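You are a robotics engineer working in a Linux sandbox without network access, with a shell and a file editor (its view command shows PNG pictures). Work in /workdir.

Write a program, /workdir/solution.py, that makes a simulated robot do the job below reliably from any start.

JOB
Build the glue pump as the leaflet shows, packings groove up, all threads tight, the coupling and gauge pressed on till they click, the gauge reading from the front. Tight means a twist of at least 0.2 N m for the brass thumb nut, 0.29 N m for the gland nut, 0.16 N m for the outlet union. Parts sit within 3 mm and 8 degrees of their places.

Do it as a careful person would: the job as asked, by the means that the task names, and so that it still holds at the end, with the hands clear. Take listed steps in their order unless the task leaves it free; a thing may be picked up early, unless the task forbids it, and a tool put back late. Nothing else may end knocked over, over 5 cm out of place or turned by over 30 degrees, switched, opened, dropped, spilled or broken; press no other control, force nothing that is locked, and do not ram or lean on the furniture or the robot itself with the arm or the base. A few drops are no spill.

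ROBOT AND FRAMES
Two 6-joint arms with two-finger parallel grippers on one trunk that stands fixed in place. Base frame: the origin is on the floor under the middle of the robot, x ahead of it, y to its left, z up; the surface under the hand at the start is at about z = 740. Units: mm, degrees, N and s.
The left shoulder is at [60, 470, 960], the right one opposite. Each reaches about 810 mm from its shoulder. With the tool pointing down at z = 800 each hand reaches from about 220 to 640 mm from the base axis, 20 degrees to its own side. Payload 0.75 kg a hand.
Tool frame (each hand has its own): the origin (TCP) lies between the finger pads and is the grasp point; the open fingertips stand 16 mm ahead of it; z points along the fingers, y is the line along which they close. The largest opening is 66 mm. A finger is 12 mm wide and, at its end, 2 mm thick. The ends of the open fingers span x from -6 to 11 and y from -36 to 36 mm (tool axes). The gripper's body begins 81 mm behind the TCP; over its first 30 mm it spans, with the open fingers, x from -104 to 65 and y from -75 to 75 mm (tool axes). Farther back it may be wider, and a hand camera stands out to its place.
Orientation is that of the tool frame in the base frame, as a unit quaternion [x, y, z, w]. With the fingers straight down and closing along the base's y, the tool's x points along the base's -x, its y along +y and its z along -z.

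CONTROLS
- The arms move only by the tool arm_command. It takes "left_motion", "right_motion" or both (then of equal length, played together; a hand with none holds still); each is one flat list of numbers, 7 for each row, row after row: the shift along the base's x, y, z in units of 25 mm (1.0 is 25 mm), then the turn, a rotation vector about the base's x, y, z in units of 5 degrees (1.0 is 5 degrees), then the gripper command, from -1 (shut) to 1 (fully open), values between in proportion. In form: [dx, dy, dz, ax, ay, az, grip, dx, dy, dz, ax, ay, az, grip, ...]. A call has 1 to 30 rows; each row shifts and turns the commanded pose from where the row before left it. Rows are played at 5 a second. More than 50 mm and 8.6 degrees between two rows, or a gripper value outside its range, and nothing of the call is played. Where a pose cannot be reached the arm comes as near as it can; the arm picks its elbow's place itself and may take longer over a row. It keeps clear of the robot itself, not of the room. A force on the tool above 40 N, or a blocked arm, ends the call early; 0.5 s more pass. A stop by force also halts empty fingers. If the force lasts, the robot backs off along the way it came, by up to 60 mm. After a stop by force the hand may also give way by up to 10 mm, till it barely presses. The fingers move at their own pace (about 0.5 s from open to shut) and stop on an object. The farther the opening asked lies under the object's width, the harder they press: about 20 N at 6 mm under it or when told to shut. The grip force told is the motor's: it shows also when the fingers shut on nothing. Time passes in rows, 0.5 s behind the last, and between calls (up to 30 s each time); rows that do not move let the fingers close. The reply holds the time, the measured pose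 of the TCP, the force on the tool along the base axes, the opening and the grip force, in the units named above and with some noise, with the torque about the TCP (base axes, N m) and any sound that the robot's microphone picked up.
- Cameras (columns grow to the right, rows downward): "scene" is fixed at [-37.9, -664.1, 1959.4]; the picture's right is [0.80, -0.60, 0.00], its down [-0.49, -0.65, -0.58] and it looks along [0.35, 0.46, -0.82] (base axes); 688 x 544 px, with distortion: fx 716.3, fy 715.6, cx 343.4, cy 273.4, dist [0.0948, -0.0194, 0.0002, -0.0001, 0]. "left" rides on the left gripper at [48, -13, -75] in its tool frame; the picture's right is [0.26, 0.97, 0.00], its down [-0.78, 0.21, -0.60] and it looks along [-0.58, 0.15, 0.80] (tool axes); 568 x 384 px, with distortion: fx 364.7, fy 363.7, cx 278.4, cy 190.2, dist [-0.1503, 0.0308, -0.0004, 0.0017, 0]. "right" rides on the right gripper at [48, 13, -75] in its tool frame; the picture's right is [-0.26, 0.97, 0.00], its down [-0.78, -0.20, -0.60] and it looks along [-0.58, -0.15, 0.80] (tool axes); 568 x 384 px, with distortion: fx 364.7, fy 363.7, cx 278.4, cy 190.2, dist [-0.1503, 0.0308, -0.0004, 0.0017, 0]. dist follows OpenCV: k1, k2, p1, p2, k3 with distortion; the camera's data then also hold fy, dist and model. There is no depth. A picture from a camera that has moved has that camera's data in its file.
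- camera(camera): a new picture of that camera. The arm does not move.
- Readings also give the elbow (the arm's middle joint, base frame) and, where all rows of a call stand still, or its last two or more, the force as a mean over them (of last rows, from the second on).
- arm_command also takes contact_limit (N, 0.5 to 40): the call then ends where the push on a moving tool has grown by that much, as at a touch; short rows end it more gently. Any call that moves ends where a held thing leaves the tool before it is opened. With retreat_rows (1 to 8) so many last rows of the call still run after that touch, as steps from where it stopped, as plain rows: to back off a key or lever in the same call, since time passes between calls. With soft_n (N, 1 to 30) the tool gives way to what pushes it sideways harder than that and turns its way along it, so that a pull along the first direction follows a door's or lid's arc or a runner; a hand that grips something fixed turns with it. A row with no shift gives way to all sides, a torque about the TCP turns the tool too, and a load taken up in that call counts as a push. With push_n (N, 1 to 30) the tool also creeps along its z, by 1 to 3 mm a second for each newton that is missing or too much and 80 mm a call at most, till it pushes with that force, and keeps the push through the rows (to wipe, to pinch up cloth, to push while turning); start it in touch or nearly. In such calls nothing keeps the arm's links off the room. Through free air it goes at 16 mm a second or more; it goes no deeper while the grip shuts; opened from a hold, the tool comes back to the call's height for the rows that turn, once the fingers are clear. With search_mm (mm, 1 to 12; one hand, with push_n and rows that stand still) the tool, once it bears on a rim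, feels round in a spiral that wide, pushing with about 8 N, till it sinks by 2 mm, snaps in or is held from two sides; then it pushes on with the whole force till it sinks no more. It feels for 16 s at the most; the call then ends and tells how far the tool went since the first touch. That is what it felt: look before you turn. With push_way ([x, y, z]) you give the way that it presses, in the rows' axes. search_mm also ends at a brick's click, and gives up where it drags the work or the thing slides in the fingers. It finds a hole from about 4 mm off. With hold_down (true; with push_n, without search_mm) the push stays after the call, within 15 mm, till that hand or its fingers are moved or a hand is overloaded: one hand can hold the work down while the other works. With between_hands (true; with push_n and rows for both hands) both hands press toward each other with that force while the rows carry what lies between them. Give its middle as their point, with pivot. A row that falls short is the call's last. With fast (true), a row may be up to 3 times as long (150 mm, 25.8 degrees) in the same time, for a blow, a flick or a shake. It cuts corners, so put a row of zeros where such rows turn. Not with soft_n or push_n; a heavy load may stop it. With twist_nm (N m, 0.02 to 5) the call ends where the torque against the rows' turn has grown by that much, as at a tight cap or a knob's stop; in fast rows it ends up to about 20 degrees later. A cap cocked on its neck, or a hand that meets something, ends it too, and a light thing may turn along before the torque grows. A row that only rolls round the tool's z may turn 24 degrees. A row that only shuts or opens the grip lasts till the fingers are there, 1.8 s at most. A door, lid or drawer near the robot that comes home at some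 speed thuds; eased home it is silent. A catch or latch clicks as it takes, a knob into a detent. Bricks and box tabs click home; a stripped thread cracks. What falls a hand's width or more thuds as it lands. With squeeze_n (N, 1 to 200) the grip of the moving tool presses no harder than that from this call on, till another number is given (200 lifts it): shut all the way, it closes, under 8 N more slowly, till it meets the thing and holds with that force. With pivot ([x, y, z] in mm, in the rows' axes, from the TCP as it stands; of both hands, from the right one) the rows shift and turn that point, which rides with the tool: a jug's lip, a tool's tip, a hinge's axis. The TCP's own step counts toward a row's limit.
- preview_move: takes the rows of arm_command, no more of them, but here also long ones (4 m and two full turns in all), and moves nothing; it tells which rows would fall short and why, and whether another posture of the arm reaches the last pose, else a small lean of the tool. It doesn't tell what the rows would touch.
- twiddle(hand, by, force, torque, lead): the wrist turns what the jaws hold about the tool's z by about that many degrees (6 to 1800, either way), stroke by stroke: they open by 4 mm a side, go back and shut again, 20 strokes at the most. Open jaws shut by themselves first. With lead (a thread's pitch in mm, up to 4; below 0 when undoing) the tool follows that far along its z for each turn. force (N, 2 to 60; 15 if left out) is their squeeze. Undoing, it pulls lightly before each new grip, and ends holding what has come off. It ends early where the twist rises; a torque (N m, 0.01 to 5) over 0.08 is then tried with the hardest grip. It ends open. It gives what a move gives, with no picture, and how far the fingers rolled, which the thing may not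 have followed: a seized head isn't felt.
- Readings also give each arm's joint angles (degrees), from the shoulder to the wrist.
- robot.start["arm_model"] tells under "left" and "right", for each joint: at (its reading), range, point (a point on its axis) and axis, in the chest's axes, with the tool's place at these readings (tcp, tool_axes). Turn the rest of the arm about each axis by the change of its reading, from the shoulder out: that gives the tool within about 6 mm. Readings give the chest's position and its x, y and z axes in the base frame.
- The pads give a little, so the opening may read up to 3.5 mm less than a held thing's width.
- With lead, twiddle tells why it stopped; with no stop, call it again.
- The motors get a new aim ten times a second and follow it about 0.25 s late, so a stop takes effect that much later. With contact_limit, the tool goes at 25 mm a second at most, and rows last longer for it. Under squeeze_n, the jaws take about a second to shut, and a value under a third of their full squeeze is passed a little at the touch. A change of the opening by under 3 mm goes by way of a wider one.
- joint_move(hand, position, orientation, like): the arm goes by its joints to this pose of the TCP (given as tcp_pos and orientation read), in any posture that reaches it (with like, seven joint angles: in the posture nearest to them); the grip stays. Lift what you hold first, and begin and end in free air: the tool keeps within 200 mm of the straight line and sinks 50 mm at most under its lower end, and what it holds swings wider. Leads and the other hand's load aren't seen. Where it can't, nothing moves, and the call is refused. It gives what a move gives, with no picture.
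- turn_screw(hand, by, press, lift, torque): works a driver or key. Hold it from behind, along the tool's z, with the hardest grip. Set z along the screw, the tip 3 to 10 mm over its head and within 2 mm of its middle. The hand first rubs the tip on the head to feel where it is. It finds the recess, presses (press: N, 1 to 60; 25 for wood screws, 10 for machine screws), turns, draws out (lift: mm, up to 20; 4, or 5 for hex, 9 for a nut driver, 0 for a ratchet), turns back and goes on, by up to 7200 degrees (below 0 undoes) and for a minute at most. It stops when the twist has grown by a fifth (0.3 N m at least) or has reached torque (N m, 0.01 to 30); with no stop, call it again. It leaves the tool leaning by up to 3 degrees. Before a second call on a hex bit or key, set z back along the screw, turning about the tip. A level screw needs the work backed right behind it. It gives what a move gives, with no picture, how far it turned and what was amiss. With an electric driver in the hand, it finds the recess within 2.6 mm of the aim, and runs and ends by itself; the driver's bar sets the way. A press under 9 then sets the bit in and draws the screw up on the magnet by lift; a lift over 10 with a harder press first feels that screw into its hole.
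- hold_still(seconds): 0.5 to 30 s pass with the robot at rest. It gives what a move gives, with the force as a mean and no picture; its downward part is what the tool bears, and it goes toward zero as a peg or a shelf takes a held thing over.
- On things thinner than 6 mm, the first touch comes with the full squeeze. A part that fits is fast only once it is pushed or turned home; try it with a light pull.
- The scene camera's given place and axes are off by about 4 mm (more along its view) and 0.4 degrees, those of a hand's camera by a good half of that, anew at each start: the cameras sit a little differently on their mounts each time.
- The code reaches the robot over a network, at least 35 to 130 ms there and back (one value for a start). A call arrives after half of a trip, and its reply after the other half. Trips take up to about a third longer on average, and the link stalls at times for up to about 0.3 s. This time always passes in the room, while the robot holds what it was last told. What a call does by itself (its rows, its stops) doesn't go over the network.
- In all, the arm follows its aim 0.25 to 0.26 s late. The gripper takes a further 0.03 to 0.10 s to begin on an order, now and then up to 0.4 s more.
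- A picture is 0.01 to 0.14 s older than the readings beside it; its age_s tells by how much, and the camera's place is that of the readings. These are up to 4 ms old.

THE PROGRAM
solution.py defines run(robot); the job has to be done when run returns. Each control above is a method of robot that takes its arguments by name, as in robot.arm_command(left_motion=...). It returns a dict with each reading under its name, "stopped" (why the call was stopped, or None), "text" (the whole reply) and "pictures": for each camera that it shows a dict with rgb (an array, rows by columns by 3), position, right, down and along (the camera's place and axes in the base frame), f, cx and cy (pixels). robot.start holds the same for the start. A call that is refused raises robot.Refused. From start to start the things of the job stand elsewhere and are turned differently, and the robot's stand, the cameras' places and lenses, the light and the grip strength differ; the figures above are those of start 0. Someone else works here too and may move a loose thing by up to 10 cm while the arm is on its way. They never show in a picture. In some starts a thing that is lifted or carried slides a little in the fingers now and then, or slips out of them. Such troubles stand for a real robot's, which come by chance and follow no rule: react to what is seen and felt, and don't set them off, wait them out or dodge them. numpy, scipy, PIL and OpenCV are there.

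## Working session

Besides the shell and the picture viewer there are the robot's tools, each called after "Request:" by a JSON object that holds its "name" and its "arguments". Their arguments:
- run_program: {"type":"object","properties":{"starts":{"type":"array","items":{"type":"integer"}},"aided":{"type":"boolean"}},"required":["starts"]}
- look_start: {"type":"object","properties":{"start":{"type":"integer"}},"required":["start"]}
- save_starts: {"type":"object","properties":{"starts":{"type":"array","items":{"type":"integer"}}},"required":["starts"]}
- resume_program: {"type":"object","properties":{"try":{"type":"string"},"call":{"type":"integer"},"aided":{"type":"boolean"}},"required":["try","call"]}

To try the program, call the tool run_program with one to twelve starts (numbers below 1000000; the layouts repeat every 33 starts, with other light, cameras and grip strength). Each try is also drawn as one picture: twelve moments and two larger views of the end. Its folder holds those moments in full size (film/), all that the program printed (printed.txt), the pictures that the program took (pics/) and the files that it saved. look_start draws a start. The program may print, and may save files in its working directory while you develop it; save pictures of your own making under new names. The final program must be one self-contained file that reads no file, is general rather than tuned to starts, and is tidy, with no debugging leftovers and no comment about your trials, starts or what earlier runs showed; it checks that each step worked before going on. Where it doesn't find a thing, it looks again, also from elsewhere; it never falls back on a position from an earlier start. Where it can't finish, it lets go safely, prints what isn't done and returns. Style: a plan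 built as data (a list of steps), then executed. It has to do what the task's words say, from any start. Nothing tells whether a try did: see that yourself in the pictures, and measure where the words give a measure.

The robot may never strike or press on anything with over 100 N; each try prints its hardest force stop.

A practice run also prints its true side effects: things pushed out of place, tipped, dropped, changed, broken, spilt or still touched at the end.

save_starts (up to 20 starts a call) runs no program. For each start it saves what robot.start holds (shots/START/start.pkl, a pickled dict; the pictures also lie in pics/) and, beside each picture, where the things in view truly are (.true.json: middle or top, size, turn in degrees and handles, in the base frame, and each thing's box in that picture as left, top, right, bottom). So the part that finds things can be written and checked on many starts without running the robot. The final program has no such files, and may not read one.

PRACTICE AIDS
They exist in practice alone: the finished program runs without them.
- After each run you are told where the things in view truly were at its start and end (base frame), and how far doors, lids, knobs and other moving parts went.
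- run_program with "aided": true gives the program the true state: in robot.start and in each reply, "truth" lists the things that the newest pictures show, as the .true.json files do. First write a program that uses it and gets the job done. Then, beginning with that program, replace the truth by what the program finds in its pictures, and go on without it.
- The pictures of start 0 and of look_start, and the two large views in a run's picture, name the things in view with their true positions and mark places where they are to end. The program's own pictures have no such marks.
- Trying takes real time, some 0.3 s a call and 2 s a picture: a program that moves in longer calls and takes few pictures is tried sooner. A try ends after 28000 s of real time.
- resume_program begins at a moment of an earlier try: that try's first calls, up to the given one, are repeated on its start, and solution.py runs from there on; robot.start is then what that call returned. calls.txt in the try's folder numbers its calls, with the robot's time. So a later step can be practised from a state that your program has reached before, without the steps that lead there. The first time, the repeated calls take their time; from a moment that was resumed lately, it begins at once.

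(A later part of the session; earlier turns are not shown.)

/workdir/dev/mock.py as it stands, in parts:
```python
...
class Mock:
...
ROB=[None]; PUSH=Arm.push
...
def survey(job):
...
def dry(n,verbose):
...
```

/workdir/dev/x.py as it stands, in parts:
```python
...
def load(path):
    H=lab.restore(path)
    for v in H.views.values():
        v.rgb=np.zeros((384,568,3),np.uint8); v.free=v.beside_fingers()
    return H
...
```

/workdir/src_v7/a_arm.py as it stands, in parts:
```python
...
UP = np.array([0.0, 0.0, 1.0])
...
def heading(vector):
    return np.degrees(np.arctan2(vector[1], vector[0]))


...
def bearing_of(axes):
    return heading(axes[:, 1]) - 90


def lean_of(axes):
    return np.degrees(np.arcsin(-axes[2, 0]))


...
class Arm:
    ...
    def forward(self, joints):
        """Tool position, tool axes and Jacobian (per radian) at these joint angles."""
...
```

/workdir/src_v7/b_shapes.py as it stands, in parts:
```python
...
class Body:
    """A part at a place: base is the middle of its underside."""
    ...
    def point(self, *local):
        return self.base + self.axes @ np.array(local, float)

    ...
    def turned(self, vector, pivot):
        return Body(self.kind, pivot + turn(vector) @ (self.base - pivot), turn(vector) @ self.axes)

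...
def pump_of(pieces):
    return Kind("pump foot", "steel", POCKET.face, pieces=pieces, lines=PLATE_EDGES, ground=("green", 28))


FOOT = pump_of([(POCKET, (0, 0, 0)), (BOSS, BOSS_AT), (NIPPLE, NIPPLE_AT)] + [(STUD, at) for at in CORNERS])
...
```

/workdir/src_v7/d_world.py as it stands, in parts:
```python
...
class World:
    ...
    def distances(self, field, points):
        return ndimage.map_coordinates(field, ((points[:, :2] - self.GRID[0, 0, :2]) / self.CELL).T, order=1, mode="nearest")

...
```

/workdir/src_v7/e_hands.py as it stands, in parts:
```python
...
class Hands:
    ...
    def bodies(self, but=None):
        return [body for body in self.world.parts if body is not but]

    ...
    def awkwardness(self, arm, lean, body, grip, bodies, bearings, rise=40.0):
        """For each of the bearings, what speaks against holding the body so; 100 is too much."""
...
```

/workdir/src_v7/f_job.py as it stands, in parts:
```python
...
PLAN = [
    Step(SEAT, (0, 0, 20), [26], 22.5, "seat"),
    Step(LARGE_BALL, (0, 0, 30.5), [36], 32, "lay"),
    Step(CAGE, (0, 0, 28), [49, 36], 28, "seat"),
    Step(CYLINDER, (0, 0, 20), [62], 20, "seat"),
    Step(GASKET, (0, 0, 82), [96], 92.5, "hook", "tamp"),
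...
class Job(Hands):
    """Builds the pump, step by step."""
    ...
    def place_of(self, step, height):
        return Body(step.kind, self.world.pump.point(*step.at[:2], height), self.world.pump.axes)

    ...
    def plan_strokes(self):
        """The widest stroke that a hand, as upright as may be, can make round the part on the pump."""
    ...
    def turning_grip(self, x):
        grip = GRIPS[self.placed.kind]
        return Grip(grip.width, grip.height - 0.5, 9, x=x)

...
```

```bash
cd /workdir; cat > tmp/p1.py <<'E'
import sys; sys.path[:0]=['/workdir/dev']
import mock; from mock import *
last={}
def note(tag,*a,**k): last.update(k)
builtins.note=note
def hard(job,steps=(7,8,9,17,18)):
    pump=job.world.pump; out=[]; kind=pump.kind; parts=job.world.parts; job.world.parts=[pump]
    for k in steps:
        pump.kind=pump_of([*FOOT.pieces,*[(PLAN[i].kind,PLAN[i].at) for i in range(k)]]); step=PLAN[k]
        job.placed=job.place_of(step,step.release); job.world.parts=[pump,job.placed]
        try: job.plan_strokes()
        except Trouble: pass
        out.append(f"{last['arm'][0]}{last['lean']}/{last['first']-last['last']}:{last['cost']:.0f}")
    pump.kind=kind; job.world.parts=parts; job.placed=None
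    return out
for n in sys.argv[2:]:
    n=int(n); M=ROB[0]=Mock(n); M.layout=n; job=M.job=Job(M); job.survey(); pump=job.world.pump; t=time.time()
    print(n,pump.base[:2].round(),round(pump.heading()),hard(job),f'{time.time()-t:.0f}s',flush=True)
    if sys.argv[1]=='c':
        b,a=pump.base.copy(),pump.axes.copy()
        for end in -1,1:
            for ang in -22,-12,12,22:
                m=Body(FOOT,b,a).turned(ang*UP,b+a@[-106*end,13,0]); pump.base,pump.axes=m.base,m.axes
                print('   push end',end,'turn',ang,hard(job),flush=True)
E
cd tmp/m; (OMP_NUM_THREADS=1 timeout 550 python3 ../p1.py a $(seq 0 32) > ../p1a.txt 2>&1 &) ; OMP_NUM_THREADS=1 timeout 550 python3 ../p1.py c 10 5 14; cat ../p1a.txt
```

```text
10 [504.0 -43.0] -1 ['l36/80:92', 'r15/130:47', 'r29/55:112', 'l0/180:1025', 'l29/70:79'] 4s
   push end -1 turn -22 ['l29/75:88', 'r29/90:71', 'r36/60:100', 'l0/180:1025', 'l22/110:52']
   push end -1 turn -12 ['l29/75:89', 'r22/100:59', 'r29/50:104', 'l0/180:1025', 'l22/100:57']
   push end -1 turn 12 ['l36/65:100', 'r0/180:39', 'r29/45:129', 'l0/180:1025', 'r0/60:61']
   push end -1 turn 22 ['r29/55:105', 'r0/180:36', 'r36/35:160', 'l0/180:1025', 'r-12/80:53']
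   push end 1 turn -22 ['l43/55:125', 'r0/180:31', 'r22/80:66', 'r57/15:591', 'r0/70:75']
   push end 1 turn -12 ['l43/65:111', 'r0/180:38', 'r29/65:85', 'l0/180:1025', 'r0/70:77']
   push end 1 turn 12 ['l29/90:75', 'r15/110:55', 'r36/35:156', 'l0/180:1025', 'l29/65:84']
   push end 1 turn 22 ['l22/90:64', 'r22/90:61', 'r43/35:200', 'l50/20:369', 'r22/70:80']
5 [551.0  11.0] -87 ['l57/15:374', 'l29/85:77', 'r36/75:90', 'r36/40:149', 'l36/45:136'] 4s
   push end -1 turn -22 ['r57/15:445', 'l43/65:111', 'r43/65:111', 'r36/50:119', 'l50/25:298']
   push end -1 turn -12 ['r57/15:637', 'l36/80:92', 'r36/65:99', 'r36/45:132', 'l43/30:208']
   push end -1 turn 12 ['l43/30:208', 'l22/90:70', 'r29/85:78', 'r36/35:171', 'l29/55:93']
   push end -1 turn 22 ['l43/40:161', 'l29/95:68', 'r29/95:72', 'r29/40:186', 'l22/60:75']
   push end 1 turn -22 ['r43/30:199', 'l22/100:62', 'r29/85:74', 'r29/65:83', 'l43/35:177']
   push end 1 turn -12 ['r57/25:308', 'l29/95:70', 'r29/80:78', 'r29/55:102', 'l36/35:153']
   push end 1 turn 12 ['l57/20:329', 'l29/75:89', 'r36/60:108', 'r43/25:236', 'l29/40:124']
   push end 1 turn 22 ['l57/20:321', 'l36/70:95', 'r43/50:133', 'r57/20:374', 'l29/45:110']
14 [539.0  -0.0] -85 ['l57/15:355', 'l29/85:76', 'r29/85:77', 'r36/40:143', 'l29/50:129'] 4s
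   push end -1 turn -22 ['r57/15:385', 'l36/60:107', 'r36/75:97', 'r36/60:112', 'l50/25:267']
   push end -1 turn -12 ['r57/15:402', 'l36/80:90', 'r36/75:89', 'r29/45:127', 'l36/30:188']
   push end -1 turn 12 ['l43/30:197', 'l29/95:71', 'r29/95:70', 'r36/40:163', 'l29/60:90']
   push end -1 turn 22 ['l43/50:154', 'l22/80:69', 'r22/100:64', 'r36/35:181', 'l22/70:73']
   push end 1 turn -22 ['r43/40:175', 'l22/90:62', 'r22/100:65', 'r22/60:77', 'l36/40:157']
   push end 1 turn -12 ['r43/20:254', 'l22/90:69', 'r22/90:68', 'r29/55:97', 'l36/35:143']
   push end 1 turn 12 ['l50/20:313', 'l29/75:86', 'r36/70:94', 'r43/35:225', 'l29/50:110']
   push end 1 turn 22 ['l50/30:280', 'l36/75:93', 'r43/60:117', 'r50/20:327', 'l29/60:101']
0 [433.0   0.0] 23 ['l0/180:38', 'r0/180:36', 'r29/40:134', 'l29/35:193', 'r-12/80:55'] 5s
1 [432.0  97.0] -94 ['l15/120:57', 'l0/180:27', 'l0/180:35', 'r29/65:96', 'l-12/90:54'] 4s
2 [420.0 141.0] -126 ['l8/160:40', 'l0/180:27', 'l0/180:26', 'l0/60:59', 'l15/70:78'] 3s
3 [432.0  55.0] -73 ['l15/110:64', 'l0/180:26', 'r22/90:64', 'r29/45:122', 'l-12/80:53'] 4s
4 [421.0 169.0] -91 ['l0/150:31', 'l0/180:27', 'l0/180:27', 'l0/60:68', 'l-12/90:49'] 3s
5 [551.0  11.0] -87 ['l57/15:374', 'l29/85:77', 'r36/75:90', 'r36/40:149', 'l36/45:136'] 4s
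6 [456.0  79.0] -202 ['l15/120:70', 'l15/100:74', 'l0/180:27', 'l-12/90:50', 'r50/20:360'] 4s
7 [401.0  87.0] -95 ['l8/130:46', 'l0/180:27', 'l0/180:30', 'r22/70:80', 'l-12/90:49'] 4s
8 [469.0 189.0] -206 ['l0/180:26', 'l8/170:39', 'l0/180:26', 'l-12/70:60', 'l8/30:392'] 3s
9 [429.0 139.0] -184 ['l0/180:31', 'l8/180:30', 'l0/180:27', 'l-12/100:47', 'l0/30:370'] 3s
10 [504.0 -43.0] -1 ['l36/80:92', 'r15/130:47', 'r29/55:112', 'l0/180:1025', 'l29/70:79'] 4s
11 [471.0  87.0] -75 ['l15/90:76', 'l0/180:27', 'l15/100:72', 'r36/35:163', 'l-12/90:49'] 4s
12 [406.0 135.0] -91 ['l0/180:28', 'l0/180:26', 'l0/180:26', 'l0/60:89', 'l-12/90:49'] 3s
13 [407.0 116.0] -102 ['l8/150:40', 'l0/180:27', 'l0/180:27', 'r29/70:81', 'l0/70:54'] 4s
14 [539.0  -0.0] -85 ['l57/15:355', 'l29/85:76', 'r29/85:77', 'r36/40:143', 'l29/50:129'] 4s
15 [432.0  51.0] -99 ['l15/70:106', 'l0/180:27', 'r22/110:58', 'r22/70:74', 'l0/60:60'] 5s
16 [501.0 -41.0] 88 ['r22/100:57', 'r22/80:70', 'l43/60:114', 'l22/70:73', 'r22/110:52'] 4s
17 [459.0 129.0] -90 ['l8/110:59', 'l0/180:27', 'l0/180:34', 'r36/50:135', 'l-12/90:49'] 4s
18 [435.0  96.0] 90 ['l0/180:26', 'l15/70:72', 'l0/180:27', 'l22/120:64', 'r22/80:67'] 4s
19 [384.0 100.0] -91 ['l0/180:31', 'l0/180:27', 'l0/180:27', 'r29/70:84', 'l-12/90:49'] 4s
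20 [439.0  83.0] -158 ['l15/90:85', 'l0/180:33', 'l0/180:26', 'l0/70:56', 'l0/30:570'] 4s
21 [440.0 133.0] -178 ['l0/180:41', 'l8/170:32', 'l0/180:27', 'l-12/90:49', 'l0/30:478'] 3s
22 [422.0 110.0] -97 ['l8/140:47', 'l0/180:27', 'l0/180:28', 'r29/60:91', 'l-12/100:55'] 4s
23 [359.0  22.0] -86 ['l8/120:58', 'l0/180:27', 'r0/180:27', 'r-12/90:49', 'l-12/100:49'] 3s
24 [499.0 100.0] -87 ['l22/40:142', 'l0/180:27', 'l15/110:71', 'r36/35:158', 'l-12/80:60'] 4s
25 [466.0 163.0] 68 ['l0/180:26', 'l8/140:43', 'l8/180:32', 'l22/110:55', 'l0/70:55'] 3s
26 [462.0 106.0] -74 ['l15/120:57', 'l0/180:27', 'l15/140:60', 'r36/35:175', 'l-12/90:49'] 4s
```

```bash
cd /workdir; cat tmp/p1a.txt | tail -6; cat dev/x.py; cat > tmp/p2.py <<'E'
import sys; sys.path[:0]=['/workdir/dev','/workdir/src']
import lab,x,builtins
from f_job import *
last={}
def note(tag,*a,**k): last.update(k)
builtins.note=note
job=x.load('/workdir/runs/037_start10/cp_0.pkl'); job.failures,job.setbacks,job.mirages=0,[],[]
pump=job.world.pump; b,a=pump.base.copy(),pump.axes.copy()
pump.kind=pump_of([*FOOT.pieces,*[(PLAN[i].kind,PLAN[i].at) for i in range(16)]])
np.set_printoptions(linewidth=250,suppress=True,precision=0,formatter={'float':lambda v:f'{v:5.0f}'})
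for end,ang in (-1,0),(-1,-15),(-1,-22),(-1,-27),(1,-22),(1,22):
    m=Body(FOOT,b,a).turned(ang*UP,b+a@[-106*end,13,0]); pump.base,pump.axes=m.base,m.axes
    print('end',end,'ang',ang,'leaflet gap',job.world.distances(job.world.from_leaflet,np.array([pump.point(122,y,0) for y in(-48,13,74)])))
    job.placed=job.place_of(PLAN[17],25); job.world.parts=[pump,job.placed]
    for arm in job.arms:
        bs=np.arange(30,105,5)*-arm.side
        for lean in 43,50,57,64:
            c=job.awkwardness(arm,lean,job.placed,job.turning_grip(3),job.bodies(),bs,25)
            if c.min()<900: print('  ',arm.name,lean,c)
E
timeout 300 python3 tmp/p2.py
```

```text
27 [360.0 111.0] -91 ['l0/180:27', 'l0/180:26', 'l0/180:27', 'l0/60:75', 'l-12/90:49'] 4s
28 [455.0  15.0] -86 ['l29/35:151', 'l0/180:38', 'r15/120:52', 'r22/50:91', 'l0/60:62'] 4s
29 [418.0  64.0] 20 ['l0/180:27', 'l8/150:44', 'l15/110:76', 'l29/30:180', 'l22/110:52'] 5s
30 [452.0  63.0] 18 ['l0/180:27', 'l8/100:62', 'l22/50:120', 'l29/30:211', 'l22/110:54'] 5s
31 [469.0  14.0] -90 ['l43/40:185', 'l15/130:46', 'r22/100:56', 'r29/55:92', 'l0/70:74'] 4s
32 [431.0 151.0] -100 ['l8/160:37', 'l0/180:27', 'l0/180:27', 'l0/70:76', 'l0/70:57'] 3s
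import lab; from f_job import *
import f_job
def load(path):
    H=lab.restore(path)
    for v in H.views.values():
        v.rgb=np.zeros((384,568,3),np.uint8); v.free=v.beside_fingers()
    return H
def go_on(job,upto=99):
    left=PLAN[len(job.world.pump.kind.pieces)-6:upto]
    try:
        while left:
            job.carry_out(left[0]); del left[0]; note("DONE",state=job)
    except (Trouble,Impasse) as t: print("Not done",t)
    job.withdraw()
def after_slip(robot,run,k,arm,at,upto,near=None):
    lab.begin(robot); job=load(f'/workdir/runs/{run}/cp_{k}.pkl'); step=PLAN[k]
    for a in job.arms: a.read(robot.start); a.lose_aim(); a.grip=a.opening
    job.active=job.arms[arm]; job.active.grip=0
    job.world.parts.remove(min((p for p in job.world.parts if p.kind is step.kind),key=lambda p:norm(p.base[:2]-(near or at[:2]))))
    job.lost_at=job.active.pose()[0]; job.back_off(); go_on(job,upto)
end -1 ang 0 leaflet gap [   71    42    38]
end -1 ang -15 leaflet gap [   86    44    23]
   right 57 [10091  9094  8607  6480  4392  3104  3532  3959  4720  4232  2889  1710   680  1000  1000]
   right 64 [10404  8259  7357  4776  4304  3078  3450  4573  4501  3719  2279   867   447  1000  1000]
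end -1 ang -22 leaflet gap [   92    45    17]
   right 50 [ 7782  8176  6235  4226  3428  4152  4753  4634  3852  2664  1760   886  1000  1000  1000]
   right 57 [ 8010  8224  5453  4144  2675  3948  4121  4056  3635  2412  1055   261   492  1000  1000]
   right 64 [ 7854  5828  5504  3890  2656  3706  4600  4643  2978  1675   211   210   428  1000  1000]
end -1 ang -27 leaflet gap [   96    46    13]
   right 50 [ 8135  6220  4250  3470  4186  4770  4629  3834  2638  1719   739   342  1000  1000  1000]
   right 57 [ 8162  5268  4348  2737  3994  4147  4059  3620  2389  1020   186   219  1000  1000  1000]
   right 64 [ 5716  4997  4471  2695  3721  4606  4635  2964  1652   175   153   200   439  1000  1000]
end 1 ang -22 leaflet gap [  156   100    49]
   right 43 [ 7552  8155  6210  4665  3777  3910  4274  4537  3743  2485  1893  1086   276   134   180]
   right 50 [ 7859  8365  6248  4202  3394  4117  4715  4589  3791  2582  1644   633   103   105   167]
   right 57 [ 8025  8663  5172  4013  2583  3886  4079  4018  3584  2343   959   102    80   115   181]
   right 64 [ 7993  6666  4967  3820  2601  3665  4566  4604  2929  1609   121    78    93   137   216]
end 1 ang 22 leaflet gap [   33    54    81]
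   left 43 [ 6468  4873  3778  3889  4753  2740   837    64    51    70   101   180   393  1000  1000]
   left 50 [ 6521  4665  4431  4970  4528  2854   860    60    41    57    83   126   249  1000  1000]
   left 57 [ 5656  4353  4838  4821  5019  2844   862    56    42    56    79   121   200   521  1000]
   left 64 [ 4852  4461  5137  4893  4927  2811   619    42    50    64    87   130   203   502  1000]
```

```bash
cd /workdir; for d in runs/03[4-9]_* runs/04*; do s=${d##*start}; echo "$d L$((s%33)) calls=$(wc -l < $d/calls.txt) $(tail -1 $d/printed.txt | cut -c1-110)"; done; cat dev/stub.py; cat dev/lab.py
```

```text
runs/034_start2 L2 calls=61 {'pump foot': ([431.0, 133.0, 800.0], 0), 'ceramic valve seat': ([421.0, 141.0, 774.0], 1)}
runs/035_start13 L13 calls=31 
runs/036_start1 L1 calls=1252 end
runs/036_start11 L11 calls=1349 end
runs/036_start16 L16 calls=1293 end
runs/036_start26 L26 calls=1567 end
runs/036_start31 L31 calls=1500 end
runs/036_start35 L2 calls=1201 end
runs/036_start4 L4 calls=1282 end
runs/036_start51 L18 calls=332 end
runs/036_start57 L24 calls=1534 end
runs/036_start6 L6 calls=771 end
runs/036_start60 L27 calls=1163 end
runs/036_start9 L9 calls=1251 end
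runs/037_start0 L0 calls=100 2 miss [-7.3  7.7  0.0] 40.225140816179845 foot(436,4,60 t0 y28) [436.1   6.2 758.0] 27.733736667304612
runs/037_start10 L10 calls=97 2 miss [-8.1  6.5 -0.0] 23.91642174676531 foot(501,-27,60 t0 y0) [495.5 -26.4 758.0] -0.16199827286094148
runs/037_start14 L14 calls=89 2 miss [-60.6  57.3  -0.0] -0.44997214214353676 foot(551,2,60 t0 y-85) [550.6   4.1 758.0] -85.03221130820044
runs/037_start16 L16 calls=95 2 miss [-12.3 -15.2   0.0] -6.5900691981316015 foot(479,-48,60 t0 y82) [478.2 -47.6 758.0] 82.1613295444752
runs/038_start15 L15 calls=1310 end
runs/038_start17 L17 calls=1291 end
runs/038_start20 L20 calls=1520 end
runs/038_start21 L21 calls=1176 end
runs/038_start22 L22 calls=1297 end
runs/038_start23 L23 calls=1543 end
runs/038_start25 L25 calls=1341 end
runs/038_start29 L29 calls=518 end
runs/038_start30 L30 calls=1524 end
runs/038_start32 L32 calls=1149 end
runs/038_start49 L16 calls=1576 end
runs/038_start7 L7 calls=1280 end
runs/039_start39 L6 calls=1338 end
runs/039_start44 L11 calls=1390 end
runs/039_start56 L23 calls=1077 end
runs/039_start58 L25 calls=420 end
runs/039_start61 L28 calls=1522 end
runs/039_start62 L29 calls=1249 end
runs/039_start64 L31 calls=1570 end
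runs/039_start66 L0 calls=1387 end
runs/039_start68 L2 calls=1279 end
runs/039_start82 L16 calls=729 end
runs/039_start84 L18 calls=1414 end
runs/039_start90 L24 calls=1612 end
runs/040_start58 L25 calls=205 
runs/041_start82 L16 calls=243 
runs/042_start10 L10 calls=59 [499.1 -17.3 740.0] -14.8609806796522
import sys; sys.path[:0]=['/workdir/dev','/workdir/src']
import lab
def run(robot): lab.run_all(robot)
"""development harness: notes, overlays, checkpoints"""
import sys,pickle,time,builtins,os; sys.path[:0]=['/workdir/dev','/workdir/src']
import numpy as np,cv2
np.set_printoptions(suppress=True,precision=1,linewidth=200,floatmode='fixed')
LOG=[]; N=[0]
class Rec:
    def __init__(s,robot): s._r=robot; s.start=robot.start; s.Refused=robot.Refused; s.n=0; s.last=None; s.log=[]
    def __getattr__(s,n):
        if n.startswith('__'): raise AttributeError(n)
        f=getattr(s._r,n)
        def g(**kw):
            r=f(**kw); s.n+=1; s.last=r
            if 'truth' in r: s.truth=r['truth']
            t=r['text']; extra=[l for l in t.split('\n') if not any(l.startswith(k) for k in('clock','left_','right_','chest'))]
            with open('replies.txt','a') as o: o.write(f"{s.n} {n} {({k:v for k,v in kw.items() if 'motion' not in k})} t={r.get('clock')} {' | '.join(extra) if n!='camera' else ''}\n")
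            return r
        return g
ROBOT=[None]
def fmt(v): return f'{v:.2f}' if isinstance(v,(float,np.floating)) else str(v)
def lab_truth(robot,goal):
    return ' '.join(f"{t['name'].split()[-1]}({t['centre'][0]:.0f},{t['centre'][1]:.0f},{t['centre'][2]-740:.0f} t{t['tilt']} y{t['yaw']:.0f})" for t in getattr(robot,'truth',[]) if NAMES.get(t['name'])==goal.kind.name and np.linalg.norm(np.array(t['centre'][:2])-goal.base[:2])<25)
NAMES={'pump foot':'pump foot','ceramic valve seat':'valve seat','large steel ball':'large ball','brass ball cage':'ball cage','pump cylinder':'cylinder','orange gasket':'gasket','pump piston':'piston','top casting':'top casting','support ring':'support ring','blue packing':'blue packing','white packing':'white packing','small steel ball':'small ball','brass thumb nut':'thumb nut','gland nut':'gland nut','red rod coupling':'coupling','outlet union':'outlet union','pressure gauge':'gauge'}
builtins.lab_truth=lab_truth
def lab_where(job,at):
    a=job.active; return dict(d=a.rates(job.load.held.base)[0]-at,F=np.array(a.reply[a.name+'_contact_force']),op=a.opening)
builtins.lab_where=lab_where
builtins.lab_fits=lambda fits,step:' '.join(f"{f.support:.2f}@{f.base[2]-740-step.at[2]:.0f}" for f in fits)
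def note(tag,view=None,*bodies,**kw):
    if 'state' in kw:
        job=kw['state']; k=len(job.world.pump.kind.pieces)-6
        with open(f'cp_{k}.pkl','wb') as f: P(f).dump((ROBOT[0].n,job))
        kw=dict(step=k,clock=job.active.reply['clock'] if job.active else 0)
    s=f"{ROBOT[0].n if ROBOT[0] else ''} {tag} "+' '.join(f'[{b.kind.name} {b.base} s{b.support:.2f} v{b.shown:.2f}]' for b in bodies)+' '+' '.join(f'{k}={fmt(v)}' for k,v in kw.items())
    if view is not None:
        N[0]+=1; s+=f' #{N[0]}'; sc=1.5; W=np.array([567,383]); im=cv2.resize(np.ascontiguousarray(view.rgb[::-1,::-1,::-1]),None,fx=sc,fy=sc,interpolation=cv2.INTER_CUBIC)
        for b in bodies:
            for p in view.edges(b,[o for o in bodies if o is not b],5)[1]: cv2.circle(im,tuple(((W-p+.5)*sc*16-8).astype(int).tolist()),12,(255,0,255),-1,cv2.LINE_AA,4)
        os.makedirs('ov',exist_ok=True); cv2.putText(im,f'{N[0]} {tag}',(5,20),0,.7,(0,255,255),2); cv2.imwrite(f'ov/{N[0]:03d}.jpg',im)
        r=view.arm.robot; view.arm.robot=None
        pickle.dump((tag,view,[(b.kind.name,b.base,b.axes) for b in bodies]),open(f'ov/{N[0]:03d}.pkl','wb')); view.arm.robot=r
    with open('notes.txt','a') as o: o.write(s+'\n')
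builtins.note=note
import b_shapes
KINDS={k.name:k for k in vars(b_shapes).values() if isinstance(k,b_shapes.Kind)}
class P(pickle.Pickler):
    def persistent_id(s,o):
        if isinstance(o,Rec): return 'robot'
        if isinstance(o,b_shapes.Kind) and KINDS.get(o.name) is o: return o.name
        if isinstance(o,np.ndarray) and o.shape[:2]==(384,568): return 'none'
class U(pickle.Unpickler):
    def persistent_load(s,i): return ROBOT[0] if i=='robot' else None if i=='none' else KINDS[i]
def save(name,state):
    with open(f'cp_{name}.pkl','wb') as f: P(f).dump((ROBOT[0].n,state))
    note('checkpoint '+str(name))
def restore(path):
    n,state=U(open(path,'rb')).load()
    if ROBOT[0]: ROBOT[0].n=n
    return state
def begin(robot): ROBOT[0]=Rec(robot); return ROBOT[0]
import a_arm
_follow=a_arm.Arm.go
def follow(self,path,*a,**kw):
    q0=self.joints.copy(); a0=self.aim.copy(); r=_follow(self,path,*a,**kw)
    with open('follow.txt','a') as o: o.write(f"{ROBOT[0].n if ROBOT[0] else 0} {self.name[0]} n{len(path)} "+' '.join(k+'='+','.join(f'{x:.2f}' for x in v) for k,v in dict(want=path[-1]-q0,daim=self.aim-a0,got=self.joints-q0,lead=self.aim-self.joints,sag=self.sag,fr=self.friction,q=self.joints).items())+'\n')
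    return r
a_arm.Arm.go=follow
def run_all(robot,plan=None):
    import f_job,traceback
    job=f_job.Job(begin(robot)); left=list(plan or f_job.PLAN); job.survey()
    while left:
        try: job.carry_out(left[0]); del left[0]; note("DONE",state=job)
        except Exception as e:
            print('IMPASSE',left[0].kind.name,repr(e)); note('IMPASSE',why=e)
            if not isinstance(e,(f_job.Trouble,f_job.Impasse)): traceback.print_exc(file=sys.stdout)
            left=left[max(1,len(left)-3):]; job.withdraw(); job.placed=job.lost_at=None
    job.withdraw(); print('end')
```

```bash
cd /workdir; cat > tmp/p3.py <<'E'
import sys; sys.path[:0]=['/workdir/dev']
import mock; from mock import *
import traceback
old=Mock.bad
def bad(s,k,v):
    if v>1.5: 
        st=[f.name for f in traceback.extract_stack() if '/src/' in f.filename]; a=s.job.active; p,R,_=a.forward(s.q[a.name])
        print(k,round(v),s.step.kind.name,st[1:-1],a.name,(p-s.job.world.pump.base).round(),round(bearing_of(R)),round(lean_of(R)),s.op[a.name])
    old(s,k,v)
Mock.bad=bad
mock.PLAN[:]=mock.PLAN[:int(sys.argv[2])]
f_job.print=lambda *a:None
dry(int(sys.argv[1]),1)
E
cd tmp/m; (OMP_NUM_THREADS=1 timeout 400 python3 /workdir/dev/mock.py 3 > ../m3.txt 2>&1 &); OMP_NUM_THREADS=1 timeout 400 python3 ../p3.py 5 4; sleep 100; cat ../m3.txt
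```

```text
hit 7 valve seat ['put_on', 'seat', 'settle', 'push'] left [-10.0   4.0  33.0] 2 42 30
hit 7 valve seat ['put_on', 'seat', 'settle', 'push'] left [-10.0   4.0  33.0] 2 42 30
hit 7 valve seat ['put_on', 'seat', 'settle', 'relax'] left [-10.0   4.0  33.0] 2 42 30
hit 8 valve seat ['put_on', 'let_go', 'open_off', 'set_grip'] left [-10.0   4.0  33.0] 2 42 38.0
hit 6 valve seat ['put_on', 'let_go', 'open_off', 'lift', 'go'] left [-10.0   4.0  42.0] 2 42 38.0
hit 6 valve seat ['put_on', 'let_go', 'open_off', 'lift', 'go'] left [-10.0   4.0  45.0] 2 42 38.0
hit 6 valve seat ['put_on', 'let_go', 'open_off', 'lift', 'go'] left [-10.0   4.0  45.0] 2 42 38.0
hit 3 valve seat ['inspect', 'find_on_pump', 'look_at', 'look_from', 'travel', 'go'] left [-10.0   4.0  68.0] 2 42 38.0
hit 3 ball cage ['put_on', 'seat', 'settle', 'push'] left [-5.0  6.0 53.0] -53 27 37
hit 3 ball cage ['put_on', 'seat', 'settle', 'push'] left [-5.0  6.0 53.0] -53 27 37
hit 3 ball cage ['put_on', 'seat', 'settle', 'relax'] left [-5.0  6.0 53.0] -53 27 37
hit 3 ball cage ['put_on', 'let_go', 'open_off', 'set_grip'] left [-5.0  6.0 53.0] -53 27 45.0
hit 3 ball cage ['put_on', 'let_go', 'open_off', 'lift', 'go'] left [-5.0  6.0 63.0] -53 27 45.0
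5 t=177 calls=78 pics=15 cpu=23 | {} | seat l43:319{hit:8} | ball l43:423 l43:415 | cage l29:162{hit:3} | cyli l36:79
```

```bash
cd /workdir; sleep 45; cat tmp/m3.txt; cp dev/stub.py solution.py
```

```text
(no output)
```

```bash
cd /workdir; for i in $(seq 50); do [ -s tmp/m3.txt ] && break; sleep 4; done; cat tmp/m3.txt
```

```text
3 t=1695 calls=930 pics=84 cpu=179 | {} | seat l8:23{hit:2} | ball l8:5 l8:5 | cage l-12:13 | cyli l8:8 | gask l0:5 tamp arm=left lean=6.93 out=[-1.0  0.0  0.0] top=[-21.1   0.0   7.6] stroke=[-3.0  0.0 -8.6] went=[-3.1 -0.1 -8.6] F=[0.0 0.0 0.0] | pist l15:12 | cast l15:11 | nut r29:16R l15:13 Sl15/110:56{hit:2} | nut r0:24R l0:0 Sl0/180:18 | nut r15:21 Sr22/90:56 | ring l15:9 | pack r0:0R l15:9 | pack r0:0R l15:9 | pack r0:0R l15:9 | nut r8:1R l15:9 Sl15/120:40 | coup r0:0R l15:9 Sl15/120:45 | ball r22:24 r22:24 | unio l0:1R r22:22 Sr29/45:114 | gaug r8:1R l0:3 Sl-12/80:45
```

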